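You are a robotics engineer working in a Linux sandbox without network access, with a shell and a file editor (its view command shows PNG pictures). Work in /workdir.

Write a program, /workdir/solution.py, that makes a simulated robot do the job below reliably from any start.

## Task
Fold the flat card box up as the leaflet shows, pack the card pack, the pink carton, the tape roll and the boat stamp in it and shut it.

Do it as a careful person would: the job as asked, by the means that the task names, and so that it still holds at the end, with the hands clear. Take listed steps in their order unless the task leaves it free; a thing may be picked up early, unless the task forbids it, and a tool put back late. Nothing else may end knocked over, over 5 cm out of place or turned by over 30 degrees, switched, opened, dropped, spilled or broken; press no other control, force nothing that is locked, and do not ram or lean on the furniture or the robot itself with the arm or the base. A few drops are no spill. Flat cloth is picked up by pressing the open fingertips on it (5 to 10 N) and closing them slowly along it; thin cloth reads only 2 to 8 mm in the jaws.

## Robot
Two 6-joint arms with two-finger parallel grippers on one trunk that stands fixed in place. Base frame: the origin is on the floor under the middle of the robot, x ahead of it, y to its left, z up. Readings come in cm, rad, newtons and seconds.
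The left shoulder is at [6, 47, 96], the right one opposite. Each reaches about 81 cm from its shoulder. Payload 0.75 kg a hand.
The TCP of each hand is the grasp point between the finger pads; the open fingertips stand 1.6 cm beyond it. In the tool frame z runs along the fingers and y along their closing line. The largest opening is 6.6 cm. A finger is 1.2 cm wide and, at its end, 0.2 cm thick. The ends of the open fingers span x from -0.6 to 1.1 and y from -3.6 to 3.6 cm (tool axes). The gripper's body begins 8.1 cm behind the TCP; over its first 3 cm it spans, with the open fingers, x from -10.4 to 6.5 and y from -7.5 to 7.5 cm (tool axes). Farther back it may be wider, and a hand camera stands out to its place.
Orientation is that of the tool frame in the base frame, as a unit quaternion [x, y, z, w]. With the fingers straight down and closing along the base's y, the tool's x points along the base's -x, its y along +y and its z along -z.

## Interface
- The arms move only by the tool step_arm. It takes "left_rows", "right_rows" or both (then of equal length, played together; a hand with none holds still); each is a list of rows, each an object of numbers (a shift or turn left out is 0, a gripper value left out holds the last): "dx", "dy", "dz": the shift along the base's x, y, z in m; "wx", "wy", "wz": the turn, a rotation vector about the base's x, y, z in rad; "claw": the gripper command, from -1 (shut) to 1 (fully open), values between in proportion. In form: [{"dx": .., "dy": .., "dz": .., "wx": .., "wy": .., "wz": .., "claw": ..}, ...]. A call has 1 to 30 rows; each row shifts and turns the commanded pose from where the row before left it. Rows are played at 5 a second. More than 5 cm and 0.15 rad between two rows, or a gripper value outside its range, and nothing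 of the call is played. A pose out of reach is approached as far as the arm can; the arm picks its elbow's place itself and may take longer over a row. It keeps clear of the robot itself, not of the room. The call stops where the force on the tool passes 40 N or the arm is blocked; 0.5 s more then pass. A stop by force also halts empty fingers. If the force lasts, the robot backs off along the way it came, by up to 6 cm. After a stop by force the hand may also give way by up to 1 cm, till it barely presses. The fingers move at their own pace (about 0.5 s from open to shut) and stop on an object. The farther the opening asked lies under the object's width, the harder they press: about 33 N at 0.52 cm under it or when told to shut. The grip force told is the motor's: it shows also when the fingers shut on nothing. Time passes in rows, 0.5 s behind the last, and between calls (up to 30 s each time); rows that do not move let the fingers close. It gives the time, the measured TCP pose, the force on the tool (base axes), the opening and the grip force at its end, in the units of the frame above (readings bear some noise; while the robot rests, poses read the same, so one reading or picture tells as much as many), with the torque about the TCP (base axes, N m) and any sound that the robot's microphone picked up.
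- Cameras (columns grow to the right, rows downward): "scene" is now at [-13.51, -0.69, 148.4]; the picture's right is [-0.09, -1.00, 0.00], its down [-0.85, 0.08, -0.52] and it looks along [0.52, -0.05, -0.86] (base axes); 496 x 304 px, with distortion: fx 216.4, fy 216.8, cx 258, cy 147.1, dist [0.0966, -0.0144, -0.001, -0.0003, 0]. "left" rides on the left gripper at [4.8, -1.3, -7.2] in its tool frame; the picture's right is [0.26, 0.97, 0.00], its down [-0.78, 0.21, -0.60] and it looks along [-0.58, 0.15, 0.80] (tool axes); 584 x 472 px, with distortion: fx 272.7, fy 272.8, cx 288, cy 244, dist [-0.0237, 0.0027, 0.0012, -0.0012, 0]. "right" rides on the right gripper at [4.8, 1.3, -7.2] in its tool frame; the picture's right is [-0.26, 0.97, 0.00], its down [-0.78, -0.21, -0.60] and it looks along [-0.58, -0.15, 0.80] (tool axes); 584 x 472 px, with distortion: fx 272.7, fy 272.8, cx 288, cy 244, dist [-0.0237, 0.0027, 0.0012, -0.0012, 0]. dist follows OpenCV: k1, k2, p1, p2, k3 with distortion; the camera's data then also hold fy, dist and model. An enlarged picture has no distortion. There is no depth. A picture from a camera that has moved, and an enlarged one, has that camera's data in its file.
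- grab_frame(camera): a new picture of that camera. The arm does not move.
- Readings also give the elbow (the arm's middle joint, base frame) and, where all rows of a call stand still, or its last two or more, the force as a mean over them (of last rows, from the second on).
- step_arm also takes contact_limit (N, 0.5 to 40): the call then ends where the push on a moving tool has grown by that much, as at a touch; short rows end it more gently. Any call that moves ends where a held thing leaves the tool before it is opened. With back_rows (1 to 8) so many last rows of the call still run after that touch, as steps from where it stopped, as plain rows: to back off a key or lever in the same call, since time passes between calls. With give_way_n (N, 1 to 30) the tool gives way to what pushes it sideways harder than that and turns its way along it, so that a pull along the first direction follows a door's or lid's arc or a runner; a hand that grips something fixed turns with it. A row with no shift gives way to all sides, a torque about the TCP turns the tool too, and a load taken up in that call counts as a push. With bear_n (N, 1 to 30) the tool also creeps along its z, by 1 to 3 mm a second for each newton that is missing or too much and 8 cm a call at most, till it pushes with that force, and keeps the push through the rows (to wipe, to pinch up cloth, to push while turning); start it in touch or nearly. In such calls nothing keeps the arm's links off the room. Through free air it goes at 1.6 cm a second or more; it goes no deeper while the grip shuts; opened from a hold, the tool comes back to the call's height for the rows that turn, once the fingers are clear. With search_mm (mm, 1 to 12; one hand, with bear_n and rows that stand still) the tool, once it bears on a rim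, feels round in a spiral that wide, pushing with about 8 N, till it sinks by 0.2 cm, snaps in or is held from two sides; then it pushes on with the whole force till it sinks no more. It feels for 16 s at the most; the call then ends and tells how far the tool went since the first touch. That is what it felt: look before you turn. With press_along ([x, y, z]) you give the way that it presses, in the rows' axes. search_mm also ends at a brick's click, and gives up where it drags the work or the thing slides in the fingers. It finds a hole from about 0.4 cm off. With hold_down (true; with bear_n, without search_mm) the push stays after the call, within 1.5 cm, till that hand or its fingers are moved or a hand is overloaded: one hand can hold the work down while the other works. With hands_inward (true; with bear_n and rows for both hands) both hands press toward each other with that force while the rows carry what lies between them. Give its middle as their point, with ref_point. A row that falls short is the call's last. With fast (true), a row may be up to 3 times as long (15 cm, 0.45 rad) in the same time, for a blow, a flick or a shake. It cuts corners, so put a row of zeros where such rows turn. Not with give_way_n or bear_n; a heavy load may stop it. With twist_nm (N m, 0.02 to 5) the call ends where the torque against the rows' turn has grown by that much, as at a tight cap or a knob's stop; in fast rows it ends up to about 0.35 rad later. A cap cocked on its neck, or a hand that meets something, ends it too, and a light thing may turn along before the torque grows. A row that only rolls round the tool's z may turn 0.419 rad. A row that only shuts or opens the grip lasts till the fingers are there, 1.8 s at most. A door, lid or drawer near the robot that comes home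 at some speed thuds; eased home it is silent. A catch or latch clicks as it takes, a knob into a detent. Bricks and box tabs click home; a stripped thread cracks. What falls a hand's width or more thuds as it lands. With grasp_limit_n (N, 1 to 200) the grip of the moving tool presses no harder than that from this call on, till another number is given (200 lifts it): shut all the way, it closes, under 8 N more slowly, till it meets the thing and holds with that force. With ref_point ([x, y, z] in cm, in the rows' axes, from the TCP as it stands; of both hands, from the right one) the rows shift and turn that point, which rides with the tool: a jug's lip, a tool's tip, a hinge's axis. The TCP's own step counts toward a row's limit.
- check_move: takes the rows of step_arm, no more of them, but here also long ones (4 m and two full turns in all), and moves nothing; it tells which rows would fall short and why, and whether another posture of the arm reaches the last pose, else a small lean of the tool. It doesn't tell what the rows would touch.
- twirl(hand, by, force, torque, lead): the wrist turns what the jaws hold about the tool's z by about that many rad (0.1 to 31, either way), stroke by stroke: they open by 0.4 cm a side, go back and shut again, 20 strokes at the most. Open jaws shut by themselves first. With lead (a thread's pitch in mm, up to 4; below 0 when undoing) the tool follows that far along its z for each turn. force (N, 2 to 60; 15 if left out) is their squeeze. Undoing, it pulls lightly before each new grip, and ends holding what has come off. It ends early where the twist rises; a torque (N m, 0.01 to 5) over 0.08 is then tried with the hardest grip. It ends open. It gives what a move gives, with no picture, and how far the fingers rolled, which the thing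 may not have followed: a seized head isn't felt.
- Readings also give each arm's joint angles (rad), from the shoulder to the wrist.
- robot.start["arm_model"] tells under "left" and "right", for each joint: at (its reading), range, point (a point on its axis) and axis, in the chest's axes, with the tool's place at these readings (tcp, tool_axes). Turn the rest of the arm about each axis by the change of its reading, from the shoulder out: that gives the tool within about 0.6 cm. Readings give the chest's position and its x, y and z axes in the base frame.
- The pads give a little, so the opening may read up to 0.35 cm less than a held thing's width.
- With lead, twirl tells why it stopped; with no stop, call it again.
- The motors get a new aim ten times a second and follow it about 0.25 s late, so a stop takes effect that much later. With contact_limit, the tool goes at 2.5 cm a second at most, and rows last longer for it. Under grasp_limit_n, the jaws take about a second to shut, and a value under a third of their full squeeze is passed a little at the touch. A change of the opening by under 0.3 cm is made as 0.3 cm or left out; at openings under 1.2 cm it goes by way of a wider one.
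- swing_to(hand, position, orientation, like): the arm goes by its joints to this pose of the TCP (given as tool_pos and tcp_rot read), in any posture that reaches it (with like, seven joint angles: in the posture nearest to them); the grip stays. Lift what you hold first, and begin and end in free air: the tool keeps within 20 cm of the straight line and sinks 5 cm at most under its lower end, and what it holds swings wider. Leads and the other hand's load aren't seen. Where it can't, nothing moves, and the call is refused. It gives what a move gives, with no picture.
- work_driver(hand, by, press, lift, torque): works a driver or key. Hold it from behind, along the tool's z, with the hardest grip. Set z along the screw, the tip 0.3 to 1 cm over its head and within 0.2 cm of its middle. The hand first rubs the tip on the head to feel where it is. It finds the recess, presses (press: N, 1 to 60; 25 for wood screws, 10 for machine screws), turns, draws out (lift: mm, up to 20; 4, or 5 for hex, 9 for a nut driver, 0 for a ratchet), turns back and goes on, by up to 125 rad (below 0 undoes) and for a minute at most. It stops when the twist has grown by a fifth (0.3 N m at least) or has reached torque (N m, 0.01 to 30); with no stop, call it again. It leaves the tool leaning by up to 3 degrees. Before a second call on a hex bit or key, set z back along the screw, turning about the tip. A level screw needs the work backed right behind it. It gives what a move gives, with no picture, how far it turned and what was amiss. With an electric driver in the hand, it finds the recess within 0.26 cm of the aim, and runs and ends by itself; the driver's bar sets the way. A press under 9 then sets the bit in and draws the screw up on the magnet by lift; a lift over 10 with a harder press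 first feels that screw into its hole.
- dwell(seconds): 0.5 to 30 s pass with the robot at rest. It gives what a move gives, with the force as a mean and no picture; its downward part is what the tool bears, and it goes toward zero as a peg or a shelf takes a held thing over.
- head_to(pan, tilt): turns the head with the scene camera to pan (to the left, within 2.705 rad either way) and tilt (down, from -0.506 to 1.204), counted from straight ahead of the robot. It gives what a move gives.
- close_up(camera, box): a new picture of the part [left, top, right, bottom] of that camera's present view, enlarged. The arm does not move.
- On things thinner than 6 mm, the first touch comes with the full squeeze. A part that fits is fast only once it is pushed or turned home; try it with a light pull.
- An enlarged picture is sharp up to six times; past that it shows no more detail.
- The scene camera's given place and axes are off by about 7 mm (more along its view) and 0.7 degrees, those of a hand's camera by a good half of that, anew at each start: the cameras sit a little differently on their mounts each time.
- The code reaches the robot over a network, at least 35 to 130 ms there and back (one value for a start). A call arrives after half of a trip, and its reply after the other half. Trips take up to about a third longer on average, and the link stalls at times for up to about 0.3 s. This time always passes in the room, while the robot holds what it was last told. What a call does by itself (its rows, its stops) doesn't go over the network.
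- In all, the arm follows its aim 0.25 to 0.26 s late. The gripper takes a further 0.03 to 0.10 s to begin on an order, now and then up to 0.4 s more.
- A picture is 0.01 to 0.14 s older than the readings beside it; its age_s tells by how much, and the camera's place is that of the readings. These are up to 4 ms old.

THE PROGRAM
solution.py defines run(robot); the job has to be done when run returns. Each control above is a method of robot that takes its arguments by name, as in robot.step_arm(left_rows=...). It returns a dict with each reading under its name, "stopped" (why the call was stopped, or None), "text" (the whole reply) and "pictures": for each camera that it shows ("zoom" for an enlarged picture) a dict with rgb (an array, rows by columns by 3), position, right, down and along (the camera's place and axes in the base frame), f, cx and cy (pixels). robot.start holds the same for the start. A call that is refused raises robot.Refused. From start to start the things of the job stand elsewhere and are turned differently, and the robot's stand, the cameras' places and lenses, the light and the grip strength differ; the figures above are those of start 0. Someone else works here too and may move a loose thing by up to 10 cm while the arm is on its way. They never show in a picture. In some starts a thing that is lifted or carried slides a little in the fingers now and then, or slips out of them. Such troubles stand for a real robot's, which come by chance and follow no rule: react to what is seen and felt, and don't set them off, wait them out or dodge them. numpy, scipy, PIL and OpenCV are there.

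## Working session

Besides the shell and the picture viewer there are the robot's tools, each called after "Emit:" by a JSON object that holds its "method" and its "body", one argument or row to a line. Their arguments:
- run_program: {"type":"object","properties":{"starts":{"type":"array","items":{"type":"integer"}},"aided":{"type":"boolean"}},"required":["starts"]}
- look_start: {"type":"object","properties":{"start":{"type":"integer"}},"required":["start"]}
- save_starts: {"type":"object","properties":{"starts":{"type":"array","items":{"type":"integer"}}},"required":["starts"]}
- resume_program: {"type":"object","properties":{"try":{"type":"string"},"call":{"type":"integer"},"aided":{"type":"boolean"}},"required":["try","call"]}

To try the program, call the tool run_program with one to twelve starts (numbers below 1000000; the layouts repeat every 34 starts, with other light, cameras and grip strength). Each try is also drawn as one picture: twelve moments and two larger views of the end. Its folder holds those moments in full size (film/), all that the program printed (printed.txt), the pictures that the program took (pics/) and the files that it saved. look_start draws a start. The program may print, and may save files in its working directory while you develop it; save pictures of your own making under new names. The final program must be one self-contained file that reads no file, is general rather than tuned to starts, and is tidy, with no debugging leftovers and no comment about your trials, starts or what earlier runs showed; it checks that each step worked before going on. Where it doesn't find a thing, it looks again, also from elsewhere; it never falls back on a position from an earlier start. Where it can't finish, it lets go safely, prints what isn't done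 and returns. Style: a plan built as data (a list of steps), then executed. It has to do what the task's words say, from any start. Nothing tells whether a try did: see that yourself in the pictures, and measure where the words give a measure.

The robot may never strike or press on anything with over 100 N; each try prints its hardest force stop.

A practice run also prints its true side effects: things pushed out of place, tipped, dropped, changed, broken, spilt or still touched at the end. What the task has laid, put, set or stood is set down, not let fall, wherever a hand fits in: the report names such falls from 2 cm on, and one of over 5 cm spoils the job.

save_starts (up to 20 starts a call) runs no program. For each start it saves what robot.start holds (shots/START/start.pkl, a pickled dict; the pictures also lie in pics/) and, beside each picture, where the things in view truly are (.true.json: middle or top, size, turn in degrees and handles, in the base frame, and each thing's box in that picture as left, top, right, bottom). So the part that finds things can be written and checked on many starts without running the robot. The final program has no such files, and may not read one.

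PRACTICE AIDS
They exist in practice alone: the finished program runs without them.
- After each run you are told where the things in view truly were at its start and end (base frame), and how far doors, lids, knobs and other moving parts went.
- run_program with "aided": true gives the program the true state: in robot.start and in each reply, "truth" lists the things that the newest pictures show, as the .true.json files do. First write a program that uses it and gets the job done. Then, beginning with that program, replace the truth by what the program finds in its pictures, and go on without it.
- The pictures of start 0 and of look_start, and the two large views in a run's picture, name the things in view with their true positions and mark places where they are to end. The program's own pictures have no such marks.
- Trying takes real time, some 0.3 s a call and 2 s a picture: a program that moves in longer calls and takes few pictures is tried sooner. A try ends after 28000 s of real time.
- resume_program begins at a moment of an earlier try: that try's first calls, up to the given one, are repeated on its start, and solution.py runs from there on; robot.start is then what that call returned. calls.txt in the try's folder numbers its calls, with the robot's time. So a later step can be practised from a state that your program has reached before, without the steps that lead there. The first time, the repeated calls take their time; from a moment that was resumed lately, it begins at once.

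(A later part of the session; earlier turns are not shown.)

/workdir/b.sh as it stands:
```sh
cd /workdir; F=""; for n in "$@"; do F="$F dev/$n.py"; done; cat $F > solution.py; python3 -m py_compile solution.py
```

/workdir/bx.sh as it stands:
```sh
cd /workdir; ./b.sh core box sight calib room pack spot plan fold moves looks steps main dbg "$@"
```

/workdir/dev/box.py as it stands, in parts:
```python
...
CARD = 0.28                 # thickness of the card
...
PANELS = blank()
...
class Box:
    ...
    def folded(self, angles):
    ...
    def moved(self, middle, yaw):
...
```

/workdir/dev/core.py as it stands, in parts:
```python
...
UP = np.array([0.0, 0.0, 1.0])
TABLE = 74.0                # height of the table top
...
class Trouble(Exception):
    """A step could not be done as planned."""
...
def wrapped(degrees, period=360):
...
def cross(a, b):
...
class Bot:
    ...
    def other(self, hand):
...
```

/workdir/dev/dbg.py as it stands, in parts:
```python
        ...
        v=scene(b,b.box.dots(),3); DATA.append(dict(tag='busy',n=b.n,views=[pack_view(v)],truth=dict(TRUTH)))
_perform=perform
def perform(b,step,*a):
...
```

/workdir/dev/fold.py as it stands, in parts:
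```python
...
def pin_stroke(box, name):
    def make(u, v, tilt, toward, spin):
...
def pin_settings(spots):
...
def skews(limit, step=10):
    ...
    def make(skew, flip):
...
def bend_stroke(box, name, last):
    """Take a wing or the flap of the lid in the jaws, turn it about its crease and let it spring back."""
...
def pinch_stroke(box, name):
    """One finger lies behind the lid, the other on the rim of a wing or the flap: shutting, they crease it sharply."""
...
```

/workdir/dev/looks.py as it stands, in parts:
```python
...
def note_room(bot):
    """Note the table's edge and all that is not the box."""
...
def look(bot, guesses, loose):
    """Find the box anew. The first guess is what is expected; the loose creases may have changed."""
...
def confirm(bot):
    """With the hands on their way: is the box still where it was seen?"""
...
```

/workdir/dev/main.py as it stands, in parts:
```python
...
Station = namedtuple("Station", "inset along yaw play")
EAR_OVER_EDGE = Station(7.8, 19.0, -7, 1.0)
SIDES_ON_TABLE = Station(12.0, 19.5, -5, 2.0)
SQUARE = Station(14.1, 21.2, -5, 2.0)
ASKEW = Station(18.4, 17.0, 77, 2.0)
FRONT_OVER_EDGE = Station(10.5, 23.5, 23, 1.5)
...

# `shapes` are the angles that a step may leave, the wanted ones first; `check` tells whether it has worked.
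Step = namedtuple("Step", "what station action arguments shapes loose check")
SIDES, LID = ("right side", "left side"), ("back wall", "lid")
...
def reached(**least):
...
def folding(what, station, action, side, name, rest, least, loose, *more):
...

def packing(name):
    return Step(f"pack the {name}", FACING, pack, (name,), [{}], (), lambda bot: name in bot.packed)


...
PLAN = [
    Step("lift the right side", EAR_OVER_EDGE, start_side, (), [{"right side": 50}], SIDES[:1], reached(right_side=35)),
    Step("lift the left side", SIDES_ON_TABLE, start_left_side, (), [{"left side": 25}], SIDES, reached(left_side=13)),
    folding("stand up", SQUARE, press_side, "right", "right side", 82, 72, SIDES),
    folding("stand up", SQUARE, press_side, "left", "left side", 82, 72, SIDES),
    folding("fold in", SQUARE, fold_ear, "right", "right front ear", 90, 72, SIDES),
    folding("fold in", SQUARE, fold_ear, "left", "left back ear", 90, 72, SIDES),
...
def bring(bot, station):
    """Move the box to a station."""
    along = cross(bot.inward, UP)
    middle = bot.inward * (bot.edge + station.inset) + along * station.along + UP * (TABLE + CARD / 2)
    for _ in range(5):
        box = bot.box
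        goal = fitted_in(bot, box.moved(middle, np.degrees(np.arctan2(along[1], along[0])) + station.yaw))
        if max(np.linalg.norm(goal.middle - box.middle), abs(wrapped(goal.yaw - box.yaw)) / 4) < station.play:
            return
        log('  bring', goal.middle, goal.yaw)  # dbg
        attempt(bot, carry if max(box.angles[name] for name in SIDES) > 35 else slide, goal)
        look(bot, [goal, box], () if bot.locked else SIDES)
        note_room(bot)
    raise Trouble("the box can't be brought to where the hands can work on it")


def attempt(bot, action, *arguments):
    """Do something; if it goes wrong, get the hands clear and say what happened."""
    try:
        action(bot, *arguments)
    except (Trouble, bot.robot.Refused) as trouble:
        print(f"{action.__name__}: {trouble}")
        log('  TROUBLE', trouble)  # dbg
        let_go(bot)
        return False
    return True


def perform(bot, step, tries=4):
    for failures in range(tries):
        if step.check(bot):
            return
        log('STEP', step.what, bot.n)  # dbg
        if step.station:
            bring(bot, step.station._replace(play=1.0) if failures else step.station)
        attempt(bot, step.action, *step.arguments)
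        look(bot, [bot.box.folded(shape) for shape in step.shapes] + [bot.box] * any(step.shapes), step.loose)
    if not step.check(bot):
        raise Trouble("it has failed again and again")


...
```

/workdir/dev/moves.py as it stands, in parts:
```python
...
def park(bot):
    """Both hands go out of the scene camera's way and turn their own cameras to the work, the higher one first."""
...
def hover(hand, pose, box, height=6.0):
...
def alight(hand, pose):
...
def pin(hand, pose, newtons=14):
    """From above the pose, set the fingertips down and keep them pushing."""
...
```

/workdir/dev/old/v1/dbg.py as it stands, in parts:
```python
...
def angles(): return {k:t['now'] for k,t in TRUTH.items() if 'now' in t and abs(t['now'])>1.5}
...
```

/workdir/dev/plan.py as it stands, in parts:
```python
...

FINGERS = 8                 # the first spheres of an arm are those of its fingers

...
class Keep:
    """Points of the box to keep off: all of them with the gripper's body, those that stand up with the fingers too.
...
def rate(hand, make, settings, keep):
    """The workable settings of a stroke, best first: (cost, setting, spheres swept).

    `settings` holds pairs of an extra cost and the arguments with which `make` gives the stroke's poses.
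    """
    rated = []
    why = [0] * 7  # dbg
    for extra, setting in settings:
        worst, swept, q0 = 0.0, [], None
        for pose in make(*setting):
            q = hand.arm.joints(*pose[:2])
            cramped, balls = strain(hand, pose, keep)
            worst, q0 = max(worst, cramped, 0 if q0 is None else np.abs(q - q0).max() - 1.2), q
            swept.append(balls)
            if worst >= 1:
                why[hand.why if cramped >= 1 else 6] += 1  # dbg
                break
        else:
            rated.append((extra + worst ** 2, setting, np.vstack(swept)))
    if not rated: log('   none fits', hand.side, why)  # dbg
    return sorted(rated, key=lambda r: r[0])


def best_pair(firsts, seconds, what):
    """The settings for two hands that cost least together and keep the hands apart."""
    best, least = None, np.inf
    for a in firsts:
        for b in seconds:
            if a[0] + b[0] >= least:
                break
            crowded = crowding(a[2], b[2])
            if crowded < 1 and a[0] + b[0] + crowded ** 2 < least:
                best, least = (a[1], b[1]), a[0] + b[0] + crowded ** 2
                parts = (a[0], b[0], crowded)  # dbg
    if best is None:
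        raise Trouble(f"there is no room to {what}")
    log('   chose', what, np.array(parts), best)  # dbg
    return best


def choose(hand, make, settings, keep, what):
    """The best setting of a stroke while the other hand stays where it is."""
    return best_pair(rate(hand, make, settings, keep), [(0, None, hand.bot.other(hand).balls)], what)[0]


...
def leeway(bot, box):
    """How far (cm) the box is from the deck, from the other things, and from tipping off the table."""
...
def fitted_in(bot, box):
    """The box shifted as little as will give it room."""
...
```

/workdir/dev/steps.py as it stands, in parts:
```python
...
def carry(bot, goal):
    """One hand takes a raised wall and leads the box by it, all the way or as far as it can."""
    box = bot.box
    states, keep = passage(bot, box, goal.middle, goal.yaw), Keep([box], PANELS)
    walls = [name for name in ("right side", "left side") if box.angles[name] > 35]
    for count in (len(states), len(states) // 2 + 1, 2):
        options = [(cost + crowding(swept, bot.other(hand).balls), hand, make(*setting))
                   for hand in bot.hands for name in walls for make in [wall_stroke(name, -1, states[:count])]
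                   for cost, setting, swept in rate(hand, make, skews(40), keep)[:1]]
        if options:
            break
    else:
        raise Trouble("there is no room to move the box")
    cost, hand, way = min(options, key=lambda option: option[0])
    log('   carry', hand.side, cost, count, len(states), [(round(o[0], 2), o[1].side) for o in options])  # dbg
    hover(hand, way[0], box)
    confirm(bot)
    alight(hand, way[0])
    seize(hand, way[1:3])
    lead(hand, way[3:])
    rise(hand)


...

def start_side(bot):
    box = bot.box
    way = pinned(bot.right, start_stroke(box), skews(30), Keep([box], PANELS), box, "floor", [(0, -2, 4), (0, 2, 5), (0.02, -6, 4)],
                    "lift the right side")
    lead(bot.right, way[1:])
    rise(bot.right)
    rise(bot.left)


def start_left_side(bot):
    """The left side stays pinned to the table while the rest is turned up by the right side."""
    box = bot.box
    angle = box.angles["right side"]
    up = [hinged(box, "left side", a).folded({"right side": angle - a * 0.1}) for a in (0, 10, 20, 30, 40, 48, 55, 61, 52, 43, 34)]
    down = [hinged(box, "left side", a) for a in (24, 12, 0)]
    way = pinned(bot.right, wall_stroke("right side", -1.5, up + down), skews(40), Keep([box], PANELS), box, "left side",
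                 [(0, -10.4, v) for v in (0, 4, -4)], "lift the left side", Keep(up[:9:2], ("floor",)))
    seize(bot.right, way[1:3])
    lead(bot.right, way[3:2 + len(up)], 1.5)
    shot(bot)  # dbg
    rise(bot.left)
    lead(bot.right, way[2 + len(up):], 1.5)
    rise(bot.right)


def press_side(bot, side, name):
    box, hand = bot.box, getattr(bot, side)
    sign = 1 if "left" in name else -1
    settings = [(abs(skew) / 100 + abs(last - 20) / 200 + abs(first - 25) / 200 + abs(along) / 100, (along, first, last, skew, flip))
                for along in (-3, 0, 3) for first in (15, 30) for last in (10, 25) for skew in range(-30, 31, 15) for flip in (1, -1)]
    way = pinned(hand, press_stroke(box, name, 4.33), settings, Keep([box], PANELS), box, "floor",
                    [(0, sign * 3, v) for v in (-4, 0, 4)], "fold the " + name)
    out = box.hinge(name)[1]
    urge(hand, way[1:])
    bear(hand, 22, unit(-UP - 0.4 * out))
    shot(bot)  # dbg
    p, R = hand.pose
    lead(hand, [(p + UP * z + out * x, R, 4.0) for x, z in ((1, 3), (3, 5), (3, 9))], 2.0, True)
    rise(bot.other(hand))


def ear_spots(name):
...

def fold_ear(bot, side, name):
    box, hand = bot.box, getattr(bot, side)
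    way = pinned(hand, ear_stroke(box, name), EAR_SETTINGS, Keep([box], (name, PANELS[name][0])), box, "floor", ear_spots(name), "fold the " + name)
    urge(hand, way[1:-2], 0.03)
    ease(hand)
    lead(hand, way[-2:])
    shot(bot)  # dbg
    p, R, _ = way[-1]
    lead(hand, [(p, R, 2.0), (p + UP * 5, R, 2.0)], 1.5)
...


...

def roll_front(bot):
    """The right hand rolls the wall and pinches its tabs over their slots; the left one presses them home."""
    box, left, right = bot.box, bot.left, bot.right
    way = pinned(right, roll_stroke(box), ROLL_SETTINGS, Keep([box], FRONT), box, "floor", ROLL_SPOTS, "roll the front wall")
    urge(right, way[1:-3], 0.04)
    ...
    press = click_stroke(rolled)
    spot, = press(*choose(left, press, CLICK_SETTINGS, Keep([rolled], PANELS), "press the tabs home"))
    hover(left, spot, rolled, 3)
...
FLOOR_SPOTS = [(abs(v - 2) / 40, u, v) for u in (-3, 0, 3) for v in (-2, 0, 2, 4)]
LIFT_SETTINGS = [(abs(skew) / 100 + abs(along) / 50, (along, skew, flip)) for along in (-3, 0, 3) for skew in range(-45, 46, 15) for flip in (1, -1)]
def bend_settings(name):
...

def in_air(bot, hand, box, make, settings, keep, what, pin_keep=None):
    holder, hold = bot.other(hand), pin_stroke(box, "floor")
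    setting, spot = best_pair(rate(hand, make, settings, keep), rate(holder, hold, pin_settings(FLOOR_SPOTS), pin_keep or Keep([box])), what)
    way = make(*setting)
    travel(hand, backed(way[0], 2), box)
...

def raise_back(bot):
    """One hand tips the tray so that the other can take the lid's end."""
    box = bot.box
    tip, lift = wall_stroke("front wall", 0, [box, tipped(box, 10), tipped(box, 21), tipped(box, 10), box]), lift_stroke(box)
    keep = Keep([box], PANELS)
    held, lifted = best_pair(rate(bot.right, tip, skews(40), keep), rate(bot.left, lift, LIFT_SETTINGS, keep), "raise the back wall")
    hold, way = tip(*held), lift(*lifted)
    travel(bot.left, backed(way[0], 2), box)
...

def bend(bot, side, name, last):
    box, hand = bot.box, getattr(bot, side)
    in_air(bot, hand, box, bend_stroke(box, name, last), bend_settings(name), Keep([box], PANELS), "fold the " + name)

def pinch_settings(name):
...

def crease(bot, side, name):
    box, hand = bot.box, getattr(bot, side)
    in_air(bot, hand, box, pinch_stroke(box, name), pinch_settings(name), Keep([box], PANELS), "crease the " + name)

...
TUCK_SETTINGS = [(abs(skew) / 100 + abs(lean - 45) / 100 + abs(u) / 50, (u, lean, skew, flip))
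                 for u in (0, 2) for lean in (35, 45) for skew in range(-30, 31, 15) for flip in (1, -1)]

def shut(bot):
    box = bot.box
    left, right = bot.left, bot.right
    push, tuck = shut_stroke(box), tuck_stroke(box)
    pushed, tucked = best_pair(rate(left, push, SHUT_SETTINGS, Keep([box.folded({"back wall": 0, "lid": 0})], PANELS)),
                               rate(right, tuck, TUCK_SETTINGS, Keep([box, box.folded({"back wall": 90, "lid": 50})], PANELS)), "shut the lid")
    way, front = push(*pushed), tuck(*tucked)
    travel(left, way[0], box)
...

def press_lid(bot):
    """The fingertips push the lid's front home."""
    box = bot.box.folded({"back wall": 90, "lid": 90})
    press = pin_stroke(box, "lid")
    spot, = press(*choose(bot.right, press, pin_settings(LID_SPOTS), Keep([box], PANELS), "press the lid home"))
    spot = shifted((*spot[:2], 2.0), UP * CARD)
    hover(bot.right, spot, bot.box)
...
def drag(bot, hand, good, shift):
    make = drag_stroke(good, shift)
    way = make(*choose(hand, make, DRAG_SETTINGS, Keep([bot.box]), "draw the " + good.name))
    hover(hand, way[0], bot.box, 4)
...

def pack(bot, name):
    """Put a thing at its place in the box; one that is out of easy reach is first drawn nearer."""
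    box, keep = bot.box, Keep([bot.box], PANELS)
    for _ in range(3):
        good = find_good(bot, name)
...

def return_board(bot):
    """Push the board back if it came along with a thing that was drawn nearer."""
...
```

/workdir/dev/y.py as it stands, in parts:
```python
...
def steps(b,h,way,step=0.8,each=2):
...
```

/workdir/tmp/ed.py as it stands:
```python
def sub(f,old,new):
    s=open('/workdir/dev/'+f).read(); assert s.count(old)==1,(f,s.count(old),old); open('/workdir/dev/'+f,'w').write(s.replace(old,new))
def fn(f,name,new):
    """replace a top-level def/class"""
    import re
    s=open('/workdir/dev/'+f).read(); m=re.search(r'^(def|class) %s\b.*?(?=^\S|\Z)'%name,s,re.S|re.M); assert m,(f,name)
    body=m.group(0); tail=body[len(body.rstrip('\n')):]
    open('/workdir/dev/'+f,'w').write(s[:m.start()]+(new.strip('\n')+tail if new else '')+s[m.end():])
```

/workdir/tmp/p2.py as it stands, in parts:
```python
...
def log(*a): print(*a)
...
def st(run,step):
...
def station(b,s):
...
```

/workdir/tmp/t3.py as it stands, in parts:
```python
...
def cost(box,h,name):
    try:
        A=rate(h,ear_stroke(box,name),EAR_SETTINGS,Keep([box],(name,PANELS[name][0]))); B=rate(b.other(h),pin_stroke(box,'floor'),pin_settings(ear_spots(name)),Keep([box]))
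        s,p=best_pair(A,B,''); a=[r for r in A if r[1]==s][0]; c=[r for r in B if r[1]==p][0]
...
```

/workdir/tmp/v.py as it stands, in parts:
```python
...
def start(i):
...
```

```bash
cd /workdir; python3 - <<'E'
exec(open('/workdir/tmp/ed.py').read())
sub('plan.py','''    """The settings for two hands that cost least together and keep the hands apart."""''','''    """The least cost, and the settings for it, at which two hands can work and keep apart."""''')
sub('plan.py','''    log('   chose', what, np.array(parts), best)  # dbg
    return best
''','''    CHOSE[:] = what, np.array(parts), best  # dbg
    return least, *best
''')
sub('plan.py',"[(0, None, hand.bot.other(hand).balls)], what)[0]","[(0, None, hand.bot.other(hand).balls)], what)[1]")
sub('plan.py',"FINGERS = 8 ","CHOSE = []  # dbg\nFINGERS = 8 ")
sub('plan.py',"    if not rated: log('   none fits', hand.side, why)  # dbg\n","    if not rated: CHOSE[:] = 'none fits', hand.side, why  # dbg\n")
fn('steps.py','pinned','''
def pinned(hand, make, settings, keep, box, panel, spots, pin_keep=None):
    """Choose a stroke and a hold for the other hand, set the hold, and bring the hand to the stroke's start."""
    holder, hold = hand.bot.other(hand), pin_stroke(box, panel)
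    cost, setting, spot = best_pair(rate(hand, make, settings, keep), rate(holder, hold, pin_settings(spots), pin_keep or Keep([box])))
    yield cost
    way, (spot,) = make(*setting), hold(*spot)
    hover(hand, way[0], box)
    hover(holder, spot, box)
    confirm(hand.bot)
    pin(holder, spot)
    alight(hand, way[0])
    return way
''')
s=open('/workdir/dev/steps.py').read()
import re
s=s.replace("way = pinned(","way = yield from pinned(")
for a,b in [('''def start_side(bot):
    box = bot.box
''','''def start_side(bot, box):
'''),('''(0.02, -6, 4)],
                    "lift the right side")''','''(0.02, -6, 4)])'''),
('def start_left_side(bot):','def start_left_side(bot, box):'),('''    box = bot.box
    angle = box.angles["right side"]''','''    angle = box.angles["right side"]'''),('"lift the left side", Keep','Keep'),
('''def press_side(bot, side, name):
    box, hand = bot.box, getattr(bot, side)''','''def press_side(bot, box, side, name):
    hand = getattr(bot, side)'''),(''', "fold the " + name)
    out = box''',''')
    out = box'''),
('''def fold_ear(bot, side, name):
    box, hand = bot.box, getattr(bot, side)''','''def fold_ear(bot, box, side, name):
    hand = getattr(bot, side)'''),('ear_spots(name), "fold the " + name)','ear_spots(name))'),
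('def roll_front(bot):','def roll_front(bot, box):'),('box, left, right = bot.box, bot.left, bot.right','left, right = bot.hands'),('ROLL_SPOTS, "roll the front wall")','ROLL_SPOTS)'),
('Keep([rolled], PANELS), "press the tabs home"))','Keep([rolled], PANELS)))'),
('def in_air(bot, hand, box, make, settings, keep, what, pin_keep=None):','def in_air(bot, hand, box, make, settings):'),
('''    setting, spot = best_pair(rate(hand, make, settings, keep), rate(holder, hold, pin_settings(FLOOR_SPOTS), pin_keep or Keep([box])), what)
''','''    cost, setting, spot = best_pair(rate(hand, make, settings, Keep([box], PANELS)), rate(holder, hold, pin_settings(FLOOR_SPOTS), Keep([box])))
    yield cost
'''),('def raise_back(bot):','def raise_back(bot, box):'),('''lid's end."""
    box = bot.box
''','''lid's end."""
'''),('''    held, lifted = best_pair(rate(bot.right, tip, skews(40), keep), rate(bot.left, lift, LIFT_SETTINGS, keep), "raise the back wall")
''','''    cost, held, lifted = best_pair(rate(bot.right, tip, skews(40), keep), rate(bot.left, lift, LIFT_SETTINGS, keep))
    yield cost
'''),('''def bend(bot, side, name, last):
    box, hand = bot.box, getattr(bot, side)
    in_air(bot, hand, box, bend_stroke(box, name, last), bend_settings(name), Keep([box], PANELS), "fold the " + name)''','''def bend(bot, box, side, name, last):
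    return in_air(bot, getattr(bot, side), box, bend_stroke(box, name, last), bend_settings(name))'''),
('''def crease(bot, side, name):
    box, hand = bot.box, getattr(bot, side)
    in_air(bot, hand, box, pinch_stroke(box, name), pinch_settings(name), Keep([box], PANELS), "crease the " + name)''','''def crease(bot, box, side, name):
    return in_air(bot, getattr(bot, side), box, pinch_stroke(box, name), pinch_settings(name))'''),
('''def shut(bot):
    box = bot.box
    left, right = bot.left, bot.right''','''def shut(bot, box):
    left, right = bot.hands'''),('    pushed, tucked = best_pair(','    cost, pushed, tucked = best_pair('),
('''                               rate(right, tuck, TUCK_SETTINGS, Keep([box, box.folded({"back wall": 90, "lid": 50})], PANELS)), "shut the lid")
''','''                                     rate(right, tuck, TUCK_SETTINGS, Keep([box, box.folded({"back wall": 90, "lid": 50})], PANELS)))
    yield cost
'''),('def press_lid(bot):','def press_lid(bot, box):'),('box = bot.box.folded({"back wall": 90, "lid": 90})','box = box.folded({"back wall": 90, "lid": 90})'),
('''Keep([box], PANELS), "press the lid home"))
''','''Keep([box], PANELS)))
    yield 0
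'''),('Keep([bot.box]), "draw the " + good.name))','Keep([bot.box])))'),('def pack(bot, name):','def pack(bot, box, name):'),
('''    box, keep = bot.box, Keep([bot.box], PANELS)
''','''    yield 0
    keep = Keep([box], PANELS)
'''),('def return_board(bot):','def return_board(bot, _):'),('''drawn nearer."""
    park(bot)''','''drawn nearer."""
    yield 0
    park(bot)''')]:
    assert s.count(a)==1,a; s=s.replace(a,b)
open('/workdir/dev/steps.py','w').write(s)
sub('plan.py','def best_pair(firsts, seconds, what):','def best_pair(firsts, seconds):')
sub('plan.py','raise Trouble(f"there is no room to {what}")','raise Trouble("there is no room for the hands")')
sub('plan.py','CHOSE[:] = what, np','CHOSE[:] = np')
sub('plan.py','def choose(hand, make, settings, keep, what):','def choose(hand, make, settings, keep):')
sub('plan.py','.balls)], what)[1]','.balls)])[1]')
sub('main.py','SQUARE = Station(14.1, 21.2, -5, 2.0)','SQUARE = Station(15.5, 21.0, -10, 2.0)')
sub('main.py','ASKEW = Station(18.4, 17.0, 77, 2.0)','ASKEW = Station(19.0, 19.0, 86, 2.0)')
sub('main.py','''    folding("stand up", SQUARE, press_side, "right", "right side", 82, 72, SIDES),
    folding("stand up", SQUARE, press_side, "left", "left side", 82, 72, SIDES),
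''','''    *map(standing, ("right", "left")),
''')
sub('main.py','def packing(name):','''def standing(side):
    name, ears = side + " side", (side + " front ear", side + " back ear")
    return Step("stand up the " + name, SQUARE, press_side, (side, name), [{name: 82, **dict.fromkeys(ears, -30)}], SIDES + ears, reached(**{name: 72}))


def packing(name):''')
fn('main.py','bring','''
def effort(bot, step, box):
    """What a step would cost with the box standing so."""
    try:
        return next(step.action(bot, box, *step.arguments))
    except Trouble:
        return np.inf


def best_stand(bot, step):
    """The box at the step's station, or near it where the hands have more room; and what the step costs there."""
    along, (inset, place, yaw, _) = cross(bot.inward, UP), step.station
    best, least = None, (np.inf, np.inf)
    for far, more in ((0, [(0, 0, 0)]), (0.1, np.r_[np.diag((2, 2.5, 10)), -np.diag((2, 2.5, 10))]), (0.2, NEAR_BY)):
        if least[0] < far + 0.45:
            break
        for a, b, c in more:
            middle = bot.inward * (bot.edge + inset + a * (step.station is not EAR_OVER_EDGE)) + along * (place + b) + UP * (TABLE + CARD / 2)
            box = fitted_in(bot, bot.box.moved(middle, np.degrees(np.arctan2(along[1], along[0])) + yaw + c))
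            cost = effort(bot, step, box)
            if best is None or cost + far < least[0]:
                best, least = box, (cost + far, cost)
    return best, least[1]


def bring(bot, step):
    """Move the box to where the step can be done."""
    for _ in range(6):
        box, (goal, cost) = bot.box, best_stand(bot, step)
        off = max(np.linalg.norm(goal.middle - box.middle), abs(wrapped(goal.yaw - box.yaw)) / 4)
        if off < 0.7 or off < step.station.play and effort(bot, step, box) < max(0.6, cost + 0.2):
            return
        log('  bring', goal.middle[:2], round(goal.yaw), 'cost %.2f' % cost)  # dbg
        attempt(bot, carry if max(box.angles[name] for name in SIDES) > 35 else slide, goal)
        look(bot, [goal, box], () if bot.locked else SIDES)
        note_room(bot)
    raise Trouble("the box can't be brought to where the hands can work on it")


def work(bot, step):
    """An action first tells what it will cost, and then goes on to do its work."""
    for cost in step.action(bot, bot.box, *step.arguments):
        log('   cost %.2f' % cost, *CHOSE)  # dbg
        if cost > 2.5:
            raise Trouble("the hands would be too cramped")
''')
sub('main.py','# `shapes` are','NEAR_BY = [(a, b, c) for a in (-2, 2) for b in (-4, 0, 4) for c in (-12, 0, 12)]\n\n# `shapes` are')
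sub('main.py','''    for failures in range(tries):''','''    for _ in range(tries):''')
sub('main.py','''bring(bot, step.station._replace(play=1.0) if failures else step.station)
        attempt(bot, step.action, *step.arguments)''','''bring(bot, step)
        attempt(bot, work, step)''')
sub('main.py','''print(f"{action.__name__}: {trouble}")''','''print(f"Letting go: {trouble}.")''')
E
cat > tmp/t4.py <<'E'
exec(open('/workdir/tmp/p2.py').read())
b=st(sys.argv[1],0); b.box=b.box.folded({'back wall':3})
for step in PLAN:
    if step.station:
        t=time.time(); box,c=best_stand(b,step); n=station(b,step.station); b.box=box; effort(b,step,box)
        print('%-38s %.1fs'%(step.what,time.time()-t),box.middle[:2],round(box.yaw),'(nominal)' if np.allclose(n.middle,box.middle) and abs(n.yaw-box.yaw)<1 else 'MOVED','%.1f'%leeway(b,box),'%.2f'%c,*CHOSE)
    b.box=b.box.folded(step.shapes[0])
E
./bx.sh; python3 tmp/t4.py 066_start1 > tmp/o0 & python3 tmp/t4.py 066_start3 >tmp/o1; wait; cat tmp/o0; cut -c1-90 tmp/o1
```

```text
lift the right side                    0.3s [29.23  2.91] -51 (nominal) 3.8 0.02 [0.   0.02 0.04] ((0, 1), (-6, 4, 0, 0, 135))
lift the left side                     0.5s [32.51  5.59] -49 (nominal) 7.2 0.30 [0.2  0.1  0.01] ((-20, 1), (-10.4, 4, 15, 45, 180))
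stand up the right side                0.6s [36.02  7.06] -54 (nominal) 4.7 0.18 [0.08 0.1  0.  ] ((3, 30, 25, 0, -1), (-3, 4, 15, 90, 135))
stand up the left side                 0.7s [36.02  7.06] -54 (nominal) 4.7 0.37 [0.27 0.1  0.  ] ((3, 15, 25, 15, 1), (3, -4, 15, 225, 45))
fold in the right front ear            0.7s [36.02  7.06] -54 (nominal) 2.1 0.07 [0.02 0.05 0.  ] ((0, 0, 1), (-5, 10, 0, 0, 135))
fold in the left back ear              0.7s [36.02  7.06] -54 (nominal) 2.1 0.35 [0.3  0.05 0.  ] ((30, 0, -1), (5, -10, 0, 0, 0))
fold in the left front ear             0.8s [37.01 10.97] 42 (nominal) 4.3 0.15 [0.1  0.05 0.  ] ((0, 10, 1), (5, 10, 0, 0, 45))
fold in the right back ear             0.8s [37.01 10.97] 42 (nominal) 4.3 0.15 [0.   0.15 0.  ] ((0, 0, -1), (-5, -10, 15, 225, 0))
roll the front wall and lock its tabs  11.6s [34.34  1.73] -21 (nominal) 5.6 0.69 [0.07 0.37 0.5 ] ((0, 30, 0, 20, 1), (-4, 0, 30, 90, 180))
raise the back wall                    0.3s [34.89  2.59] -16 (nominal) 6.5 0.40 [0.34 0.06 0.  ] ((30, 1), (-3, 0, -1))
bend the left lid wing                 0.9s [34.89  2.59] -16 (nominal) 6.5 0.43 [0.33 0.1  0.  ] ((1.7, -75, -1, 20), (-3, 2, 15, 225, 45))
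bend the right lid wing                0.9s [34.89  2.59] -16 (nominal) 6.5 0.42 [0.32 0.1  0.  ] ((-1.7, 75, -1, 20), (-3, 2, 15, 225, 45))
crease the left lid wing               1.0s [34.89  2.59] -16 (nominal) 6.5 0.26 [0.16 0.1  0.  ] ((1.7, -70, 1, 3.2, 0), (-3, 2, 15, 225, 45))
crease the right lid wing              0.9s [34.89  2.59] -16 (nominal) 6.5 0.26 [0.16 0.1  0.  ] ((-1.7, 70, -1, 3.2, 0), (-3, 2, 15, 225, 45))
bend the lid flap                      1.6s [34.89  2.59] -16 (nominal) 6.5 0.54 [0.24 0.2  0.3 ] ((3, 0, -1, -20), (-3, -2, 15, 180, 45))
pack the tape roll                     0.0s [34.89  2.59] -16 (nominal) 6.5 0.00 [0.24 0.2  0.3 ] ((3, 0, -1, -20), (-3, -2, 15, 180, 45))
pack the pink carton                   0.0s [34.89  2.59] -16 (nominal) 6.5 0.00 [0.24 0.2  0.3 ] ((3, 0, -1, -20), (-3, -2, 15, 180, 45))
pack the card pack                     0.0s [34.89  2.59] -16 (nominal) 6.5 0.00 [0.24 0.2  0.3 ] ((3, 0, -1, -20), (-3, -2, 15, 180, 45))
pack the boat stamp                    0.0s [34.89  2.59] -16 (nominal) 6.5 0.00 [0.24 0.2  0.3 ] ((3, 0, -1, -20), (-3, -2, 15, 180, 45))
shut the lid                           0.3s [34.89  2.59] -16 (nominal) 6.5 0.21 [0.   0.19 0.15] ((0, 0, 1), (2, 45, 15, 1))
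lift the right side                    0.3s [29.56  2.69] -52 (nominal) 3.8 0.02 [0.   0.0
lift the left side                     0.5s [32.88  5.3 ] -50 (nominal) 5.5 0.30 [0.2  0.1
stand up the right side                0.6s [36.42  6.72] -55 (nominal) 3.1 0.18 [0.08 0.1
stand up the left side                 0.8s [36.42  6.72] -55 (nominal) 3.1 0.34 [0.24 0.1
fold in the right front ear            0.7s [36.42  6.72] -55 (nominal) 2.6 0.06 [0.01 0.0
fold in the left back ear              0.7s [36.42  6.72] -55 (nominal) 2.6 0.35 [0.3  0.0
fold in the left front ear             0.8s [37.48 10.61] 41 (nominal) 1.6 0.15 [0.1  0.05
fold in the right back ear             0.9s [37.48 10.61] 41 (nominal) 1.6 0.15 [0.   0.15
roll the front wall and lock its tabs  3.8s [34.65  1.41] -22 (nominal) 3.5 0.62 [0.07 0.3
raise the back wall                    0.3s [35.21  2.26] -17 (nominal) 3.3 0.39 [0.33 0.0
bend the left lid wing                 1.0s [35.21  2.26] -17 (nominal) 3.3 0.40 [0.3 0.1 
bend the right lid wing                1.0s [35.21  2.26] -17 (nominal) 3.3 0.51 [0.41 0.1
crease the left lid wing               1.0s [35.21  2.26] -17 (nominal) 3.3 0.26 [0.16 0.1
crease the right lid wing              1.0s [35.21  2.26] -17 (nominal) 3.3 0.26 [0.16 0.1
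bend the lid flap                      1.6s [35.21  2.26] -17 (nominal) 3.3 0.55 [0.26 0.2
pack the tape roll                     0.0s [35.21  2.26] -17 (nominal) 3.3 0.00 [0.26 0.2
pack the pink carton                   0.0s [35.21  2.26] -17 (nominal) 3.3 0.00 [0.26 0.2
pack the card pack                     0.0s [35.21  2.26] -17 (nominal) 3.3 0.00 [0.26 0.2
pack the boat stamp                    0.0s [35.21  2.26] -17 (nominal) 3.3 0.00 [0.26 0.2
shut the lid                           0.3s [35.21  2.26] -17 (nominal) 3.3 0.21 [0.04 0.1
```

```bash
cd /workdir; python3 - <<'E'
exec(open('/workdir/tmp/ed.py').read())
fn('main.py','work','''
def work(bot, step):
    """An action first yields what it will cost, and then goes on to do its work."""
    list(step.action(bot, bot.box, *step.arguments))
''')
sub('main.py','''    raise Trouble("the box can't be brought to where the hands can work on it")\n''','')
sub('main.py','    for _ in range(6):\n        box, (goal','    for _ in range(5):\n        box, (goal')
sub('dbg.py','_perform=perform','''def work(b,step):
    for c in step.action(b,b.box,*step.arguments): log('   cost %.2f'%c,*(CHOSE if c else ()))
_perform=perform''')
E
./bx.sh
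```

```text
(no output)
```

Emit:
{"method": "run_program", "body": {
  "starts": [1,3,5,8],
  "aided": true
}}

```text
start 1: the program ran to its end; ended at 1508 s after 769 calls; force stops 0; side effects: none; picture: runs/067_start1/film.png
truly, at the start (base frame, cm): flat card box middle [37.4, 11.7, 74.1], turned -44.0 degrees; card pack middle [59.2, -4.0, 75.7], turned -43.0 degrees; flat card box inside top [37.5, 11.8, 74.3], turned -44.0 degrees; pink carton middle [65.4, -10.5, 75.7], turned -54.0 degrees; tape roll middle [52.0, -10.2, 75.7], turned 133.0 degrees; boat stamp middle [57.8, -16.4, 75.7], turned -37.0 degrees; flat card box right front ear middle [38.8, -2.3, 74.1], turned to -0.0 degrees (shut 90.0, open 0.0); flat card box left front ear middle [23.4, 12.8, 74.1], turned to -0.0 degrees (shut 90.0, open 0.0); flat card box front wall middle [31.3, 5.4, 74.1], turned to -0.0 degrees (shut 90.0, open 0.0); flat card box wall top middle [29.5, 3.6, 74.1], turned to -0.0 degrees (shut 90.0, open 0.0); flat card box inner wall middle [27.8, 1.9, 74.1], turned to 0.0 degrees (shut 90.0, open 0.0); flat card box left side middle [29.7, 19.3, 74.1], turned to 0.0 degrees (shut 90.0, open 0.0); flat card box left back ear middle [35.8, 25.5, 74.1], turned to 0.0 degrees (shut 90.0, open 0.0); flat card box right side middle [45.2, 4.2, 74.1], turned to 0.0 degrees (shut 90.0, open 0.0); flat card box back wall middle [43.6, 18.0, 74.1], turned to -0.0 degrees (shut 90.0, open 0.0); goods board middle [58.0, -10.0, 74.4], turned -47.0 degrees
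truly, at the end (base frame, cm): flat card box middle [32.3, 11.3, 74.1], turned -34.0 degrees; card pack middle [59.2, -4.0, 75.7], turned -43.0 degrees; flat card box inside top [32.4, 11.5, 74.3], turned -34.0 degrees; pink carton middle [65.4, -10.5, 75.7], turned -54.0 degrees; tape roll middle [52.0, -10.2, 75.7], turned 133.0 degrees; boat stamp middle [57.8, -16.4, 75.7], turned -37.0 degrees; flat card box left lid wing middle [33.8, 31.2, 74.2], turned to 0.9 degrees (shut 90.0, open 0.0); flat card box left back ear middle [29.5, 20.7, 77.2], turned to 91.8 degrees (shut 90.0, open 0.0); flat card box lid middle [41.8, 25.6, 74.2], turned to -1.1 degrees (shut 90.0, open 0.0); flat card box left side middle [24.3, 16.7, 76.1], turned to 61.9 degrees (shut 90.0, open 0.0); flat card box lid flap middle [46.2, 32.1, 74.2], turned to 0.3 degrees (shut 90.0, open 0.0); flat card box back wall middle [37.2, 18.7, 74.2], turned to 0.8 degrees (shut 90.0, open 0.0); flat card box right lid wing middle [50.1, 20.3, 74.2], turned to 0.3 degrees (shut 90.0, open 0.0); flat card box right back ear middle [45.3, 12.9, 76.1], turned to -23.0 degrees (shut 90.0, open 0.0); flat card box left front ear middle [19.1, 9.3, 76.0], turned to -3.4 degrees (shut 90.0, open 0.0); striped hand towel middle [29.0, 66.1, 75.7], its own corners [[32.5, 55.5, 74.3], [21.1, 64.1, 74.1], [29.4, 71.5, 79.1], [36.8, 68.2, 74.1]], 36% lying open
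truly, parts that move: flat card box right front ear turns from 90 (shut) to 0 (open) degrees: -0 at the start, -43.4 to 172 on the way, 90.2 at the end; flat card box left front ear turns from 90 (shut) to 0 (open) degrees: -0 at the start, -42.4 to 18.7 on the way, -3.4 at the end; flat card box front wall turns from 90 (shut) to 0 (open) degrees: -0 at the start, -3.1 to 5.4 on the way, 0.4 at the end; flat card box wall top turns from 90 (shut) to 0 (open) degrees: -0 at the start, -1.4 to 0.8 on the way, 0.5 at the end; flat card box inner wall turns from 90 (shut) to 0 (open) degrees: 0 at the start, -1.5 to 0.3 on the way, 0.2 at the end; flat card box left side turns from 90 (shut) to 0 (open) degrees: 0 at the start, -0.1 to 150.9 on the way, 61.9 at the end; flat card box left back ear turns from 90 (shut) to 0 (open) degrees: 0 at the start, -42.3 to 172 on the way, 91.8 at the end; flat card box right side turns from 90 (shut) to 0 (open) degrees: 0 at the start, 0 to 151.2 on the way, 80.5 at the end
Letting go: the card isn't in the left hand's jaws.
Letting go: the card isn't in the left hand's jaws.
Letting go: the card isn't in the left hand's jaws.
Letting go: the card isn't in the left hand's jaws.
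Letting go: there is no room for the hands.
Letting go: the card isn't in the left hand's jaws.
Letting go: the card isn't in the left hand's jaws.
Letting go: the card isn't in the left hand's jaws.
Letting go: the card isn't in the left hand's jaws.
Letting go: the card isn't in the left hand's jaws.
Letting go: there is no room for the hands.
Letting go: the card isn't in the left hand's jaws.
Letting go: the card isn't in the left hand's jaws.
Letting go: the card isn't in the left hand's jaws.
Letting go: the card isn't in the left hand's jaws.
Letting go: the card isn't in the left hand's jaws.
Letting go: there is no room for the hands.
Letting go: the card isn't in the left hand's jaws.
Letting go: the card isn't in the left hand's jaws.
Letting go: the card isn't in the left hand's jaws.
Letting go: the card isn't in the left hand's jaws.
Letting go: the card isn't in the left hand's jaws.
Letting go: there is no room for the hands.
Stopped: it has failed again and again. Not done: fold in the left front ear; fold in the right back ear; roll the front wall and lock its tabs; raise the back wall; bend the left lid wing; bend the right lid wing; crease the left lid wing; crease the right lid wing; bend the lid flap; pack the tape roll; pack the pink carton; pack the card pack; pack the boat stamp; put the board back; shut the lid; press the lid home

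start 3: the program ran to its end; ended at 2544 s after 1321 calls; force stops 1, the hardest at 40 N; side effects: none; picture: runs/067_start3/film.png
truly, at the start (base frame, cm): flat card box middle [37.2, 11.5, 74.1], turned -45.0 degrees; card pack middle [58.1, -3.0, 75.7], turned -45.0 degrees; flat card box inside top [37.3, 11.6, 74.3], turned -45.0 degrees; pink carton middle [64.0, -9.8, 75.7], turned -56.0 degrees; tape roll middle [50.6, -8.8, 75.7], turned 131.0 degrees; boat stamp middle [56.2, -15.3, 75.7], turned -39.0 degrees; flat card box front wall middle [31.0, 5.2, 74.1], turned to -0.0 degrees (shut 90.0, open 0.0); flat card box wall top middle [29.2, 3.5, 74.1], turned to -0.0 degrees (shut 90.0, open 0.0); flat card box left side middle [29.6, 19.1, 74.1], turned to 0.0 degrees (shut 90.0, open 0.0); flat card box left front ear middle [23.2, 12.7, 74.1], turned to -0.0 degrees (shut 90.0, open 0.0); flat card box inner wall middle [27.5, 1.7, 74.1], turned to 0.0 degrees (shut 90.0, open 0.0); flat card box back wall middle [43.5, 17.7, 74.1], turned to -0.0 degrees (shut 90.0, open 0.0); flat card box right side middle [44.9, 3.8, 74.1], turned to 0.0 degrees (shut 90.0, open 0.0); flat card box right front ear middle [38.5, -2.6, 74.1], turned to -0.0 degrees (shut 90.0, open 0.0); flat card box left back ear middle [35.8, 25.3, 74.1], turned to 0.0 degrees (shut 90.0, open 0.0); flat card box right back ear middle [51.0, 10.0, 74.1], turned to 0.0 degrees (shut 90.0, open 0.0)
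truly, at the end (base frame, cm): flat card box middle [34.4, -1.1, 74.1], turned -30.0 degrees; card pack middle [31.3, 0.9, 75.1], turned -30.0 degrees; flat card box inside top [34.5, -1.0, 74.3], turned -30.0 degrees; pink carton middle [37.8, -0.7, 75.1], turned -31.0 degrees; tape roll middle [35.5, -4.6, 75.1], turned 140.0 degrees; boat stamp middle [40.2, -4.0, 75.1], turned -120.0 degrees; flat card box left lid wing middle [32.6, 12.3, 83.8], turned to 85.2 degrees (shut 90.0, open 0.0); flat card box lid flap middle [41.4, 10.8, 90.1], turned to 49.7 degrees (shut 90.0, open 0.0); flat card box wall top middle [31.3, -6.6, 78.5], turned to 81.8 degrees (shut 90.0, open 0.0); flat card box front wall middle [31.1, -6.9, 76.3], turned to 89.4 degrees (shut 90.0, open 0.0); flat card box lid middle [40.5, 9.3, 82.9], turned to 18.8 degrees (shut 90.0, open 0.0); flat card box inner wall middle [31.4, -6.3, 76.4], turned to 97.2 degrees (shut 90.0, open 0.0); flat card box left back ear middle [32.3, 7.4, 76.2], turned to 91.1 degrees (shut 90.0, open 0.0); flat card box right side middle [42.0, -5.5, 76.3], turned to 88.7 degrees (shut 90.0, open 0.0); striped hand towel middle [29.0, 66.1, 75.7], its own corners [[32.5, 55.5, 74.3], [21.1, 64.1, 74.1], [29.4, 71.5, 79.1], [36.8, 68.2, 74.1]], 36% lying open; flat card box back wall middle [38.5, 5.9, 75.7], turned to 47.3 degrees (shut 90.0, open 0.0)
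truly, parts that move: flat card box front wall turns from 90 (shut) to 0 (open) degrees: -0 at the start, -16.2 to 92.9 on the way, 89.4 at the end; flat card box wall top turns from 90 (shut) to 0 (open) degrees: -0 at the start, -1.5 to 90.2 on the way, 81.8 at the end; flat card box left side turns from 90 (shut) to 0 (open) degrees: 0 at the start, -0.1 to 148.4 on the way, 91.4 at the end; flat card box left front ear turns from 90 (shut) to 0 (open) degrees: -0 at the start, -33.2 to 172.1 on the way, 89.6 at the end; flat card box inner wall turns from 90 (shut) to 0 (open) degrees: 0 at the start, -1.5 to 109.2 on the way, 97.2 at the end; flat card box back wall turns from 90 (shut) to 0 (open) degrees: -0 at the start, -0 to 90.7 on the way, 47.3 at the end; flat card box right side turns from 90 (shut) to 0 (open) degrees: 0 at the start, 0 to 152 on the way, 88.7 at the end; flat card box right front ear turns from 90 (shut) to 0 (open) degrees: -0 at the start, -46.3 to 172.1 on the way, 89.5 at the end
Letting go: the right hand was stopped.
Letting go: the tabs didn't click.
Letting go: the tabs didn't click.
Letting go: the tape roll has moved.
Letting go: the tape roll has moved.
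Letting go: the tape roll has moved.
Letting go: the pink carton has moved.
Letting go: the card pack has moved.
Letting go: the right hand was stopped.
Letting go: there is no room to move the box.
Letting go: there is no room to move the box.
Letting go: there is no room to move the box.
Letting go: there is no room to move the box.
Letting go: there is no room to move the box.
Letting go: there is no room for the hands.
Stopped: the box is not to be made out. Not done: shut the lid; press the lid home

start 5: the program ran to its end; ended at 1853 s after 936 calls; force stops 2, the hardest at 44 N; side effects: none; picture: runs/067_start5/film.png
truly, at the start (base frame, cm): flat card box middle [37.8, 10.8, 74.1], turned -38.0 degrees; card pack middle [57.1, -4.1, 75.7], turned -25.0 degrees; flat card box inside top [37.9, 10.9, 74.3], turned -38.0 degrees; pink carton middle [65.0, -8.5, 75.7], turned -36.0 degrees; tape roll middle [52.1, -12.2, 75.7], turned 151.0 degrees; boat stamp middle [59.5, -16.3, 75.7], turned -19.0 degrees; flat card box front wall middle [32.4, 3.8, 74.1], turned to -0.0 degrees (shut 90.0, open 0.0); flat card box left side middle [29.2, 17.4, 74.1], turned to 0.0 degrees (shut 90.0, open 0.0); flat card box wall top middle [30.8, 1.9, 74.1], turned to -0.0 degrees (shut 90.0, open 0.0); flat card box left front ear middle [23.7, 10.3, 74.1], turned to -0.0 degrees (shut 90.0, open 0.0); flat card box back wall middle [43.2, 17.8, 74.1], turned to -0.0 degrees (shut 90.0, open 0.0); flat card box inner wall middle [29.3, -0.1, 74.1], turned to 0.0 degrees (shut 90.0, open 0.0); flat card box left back ear middle [34.6, 24.3, 74.1], turned to 0.0 degrees (shut 90.0, open 0.0); flat card box right side middle [46.3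, 4.2, 74.1], turned to 0.0 degrees (shut 90.0, open 0.0); flat card box right front ear middle [40.8, -2.9, 74.1], turned to -0.0 degrees (shut 90.0, open 0.0); flat card box right back ear middle [51.7, 11.1, 74.1], turned to 0.0 degrees (shut 90.0, open 0.0)
truly, at the end (base frame, cm): flat card box middle [35.6, 1.7, 74.1], turned -14.0 degrees; card pack middle [57.2, -1.5, 75.7], turned -24.0 degrees; flat card box inside top [35.7, 1.8, 74.3], turned -14.0 degrees; pink carton middle [65.1, -5.7, 75.7], turned -35.0 degrees; tape roll middle [52.3, -9.6, 75.7], turned 157.0 degrees; boat stamp middle [59.7, -13.6, 75.7], turned -18.0 degrees; flat card box inner wall middle [33.6, -6.5, 80.7], turned to 1.4 degrees (shut 90.0, open 0.0); flat card box wall top middle [33.6, -6.8, 78.2], turned to 35.9 degrees (shut 90.0, open 0.0); flat card box front wall middle [33.8, -5.8, 76.0], turned to 60.5 degrees (shut 90.0, open 0.0); flat card box left front ear middle [27.5, -2.7, 77.1], turned to 92.5 degrees (shut 90.0, open 0.0); flat card box right front ear middle [41.5, -6.1, 77.4], turned to 93.3 degrees (shut 90.0, open 0.0)
truly, parts that move: flat card box front wall turns from 90 (shut) to 0 (open) degrees: -0 at the start, -3.4 to 105.2 on the way, 60.5 at the end; flat card box left side turns from 90 (shut) to 0 (open) degrees: 0 at the start, -0.1 to 150.5 on the way, 69.2 at the end; flat card box wall top turns from 90 (shut) to 0 (open) degrees: -0 at the start, -1.3 to 64.1 on the way, 35.9 at the end; flat card box left front ear turns from 90 (shut) to 0 (open) degrees: -0 at the start, -41.1 to 172.1 on the way, 92.5 at the end; flat card box back wall turns from 90 (shut) to 0 (open) degrees: -0 at the start, -0.1 to 9.7 on the way, 0.9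 at the end; flat card box inner wall turns from 90 (shut) to 0 (open) degrees: 0 at the start, -1.4 to 14.2 on the way, 1.4 at the end; flat card box left back ear turns from 90 (shut) to 0 (open) degrees: 0 at the start, -41 to 172.1 on the way, 69.4 at the end; flat card box right side turns from 90 (shut) to 0 (open) degrees: 0 at the start, 0 to 152.2 on the way, 57.5 at the end
Letting go: the right hand was stopped.
Letting go: the tabs didn't click.
Letting go: the left arm can't get to [37.  7. 79.].
Letting go: the card isn't in the right hand's jaws.
Letting go: the card isn't in the left hand's jaws.
Letting go: the right hand was stopped.
Stopped: it has failed again and again. Not done: roll the front wall and lock its tabs; raise the back wall; bend the left lid wing; bend the right lid wing; crease the left lid wing; crease the right lid wing; bend the lid flap; pack the tape roll; pack the pink carton; pack the card pack; pack the boat stamp; put the board back; shut the lid; press the lid home

start 8: the program ran to its end; ended at 1343 s after 653 calls; force stops 0; side effects: none; picture: runs/067_start8/film.png
truly, at the start (base frame, cm): flat card box middle [36.8, 10.5, 74.1], turned -38.0 degrees; card pack middle [58.7, -2.2, 75.7], turned -54.0 degrees; flat card box inside top [36.9, 10.6, 74.3], turned -38.0 degrees; pink carton middle [63.5, -9.8, 75.7], turned -65.0 degrees; tape roll middle [50.4, -6.8, 75.7], turned 122.0 degrees; boat stamp middle [54.9, -14.0, 75.7], turned -48.0 degrees; flat card box left side middle [28.2, 17.1, 74.1], turned to 0.0 degrees (shut 90.0, open 0.0); flat card box front wall middle [31.3, 3.5, 74.1], turned to -0.0 degrees (shut 90.0, open 0.0); flat card box back wall middle [42.2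, 17.4, 74.1], turned to -0.0 degrees (shut 90.0, open 0.0); flat card box left front ear middle [22.7, 10.0, 74.1], turned to -0.0 degrees (shut 90.0, open 0.0); flat card box right front ear middle [39.7, -3.3, 74.1], turned to -0.0 degrees (shut 90.0, open 0.0); flat card box left back ear middle [33.6, 24.0, 74.1], turned to 0.0 degrees (shut 90.0, open 0.0); flat card box wall top middle [29.8, 1.5, 74.1], turned to -0.0 degrees (shut 90.0, open 0.0); flat card box inner wall middle [28.3, -0.4, 74.1], turned to 0.0 degrees (shut 90.0, open 0.0); goods board middle [56.3, -7.8, 74.4], turned -58.0 degrees; flat card box right side middle [45.3, 3.8, 74.1], turned to 0.0 degrees (shut 90.0, open 0.0)
truly, at the end (base frame, cm): flat card box middle [35.2, 1.9, 74.1], turned -16.0 degrees; card pack middle [60.0, -4.7, 75.7], turned -43.0 degrees; flat card box inside top [35.2, 2.1, 74.3], turned -16.0 degrees; pink carton middle [66.0, -11.3, 75.7], turned -54.0 degrees; tape roll middle [52.7, -10.8, 75.7], turned 132.0 degrees; boat stamp middle [58.4, -17.0, 75.7], turned -38.0 degrees; flat card box lid flap middle [40.7, 21.7, 85.1], turned to 12.5 degrees (shut 90.0, open 0.0); flat card box left lid wing middle [29.9, 19.4, 79.5], turned to 1.1 degrees (shut 90.0, open 0.0); flat card box lid middle [39.3, 16.6, 79.3], turned to 34.3 degrees (shut 90.0, open 0.0); flat card box wall top middle [33.5, -4.2, 78.5], turned to 85.6 degrees (shut 90.0, open 0.0); flat card box left back ear middle [30.8, 9.6, 76.3], turned to 92.0 degrees (shut 90.0, open 0.0); flat card box front wall middle [33.4, -4.5, 76.3], turned to 89.3 degrees (shut 90.0, open 0.0); flat card box right lid wing middle [48.8, 14.1, 79.5], turned to 0.3 degrees (shut 90.0, open 0.0);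 flat card box inner wall middle [33.6, -3.9, 76.4], turned to 93.4 degrees (shut 90.0, open 0.0); flat card box left front ear middle [27.7, -2.6, 76.3], turned to 89.5 degrees (shut 90.0, open 0.0); flat card box back wall middle [37.6, 10.4, 74.5], turned to 10.5 degrees (shut 90.0, open 0.0)
truly, parts that move: flat card box left side turns from 90 (shut) to 0 (open) degrees: 0 at the start, 0 to 150.5 on the way, 89 at the end; flat card box front wall turns from 90 (shut) to 0 (open) degrees: -0 at the start, -0.9 to 91.3 on the way, 89.3 at the end; flat card box back wall turns from 90 (shut) to 0 (open) degrees: -0 at the start, -0 to 10.8 on the way, 10.5 at the end; flat card box left front ear turns from 90 (shut) to 0 (open) degrees: -0 at the start, -41.2 to 172.1 on the way, 89.5 at the end; flat card box right front ear turns from 90 (shut) to 0 (open) degrees: -0 at the start, -44.2 to 172 on the way, 89.5 at the end; flat card box left back ear turns from 90 (shut) to 0 (open) degrees: 0 at the start, -41.1 to 172 on the way, 92 at the end; flat card box wall top turns from 90 (shut) to 0 (open) degrees: -0 at the start, -1.5 to 93.8 on the way, 85.6 at the end; flat card box inner wall turns from 90 (shut) to 0 (open) degrees: 0 at the start, -1.5 to 109.7 on the way, 93.4 at the end
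Letting go: the tabs didn't click.
Stopped: it has failed again and again. Not done: raise the back wall; bend the left lid wing; bend the right lid wing; crease the left lid wing; crease the right lid wing; bend the lid flap; pack the tape roll; pack the pink carton; pack the card pack; pack the boat stamp; put the board back; shut the lid; press the lid home
```

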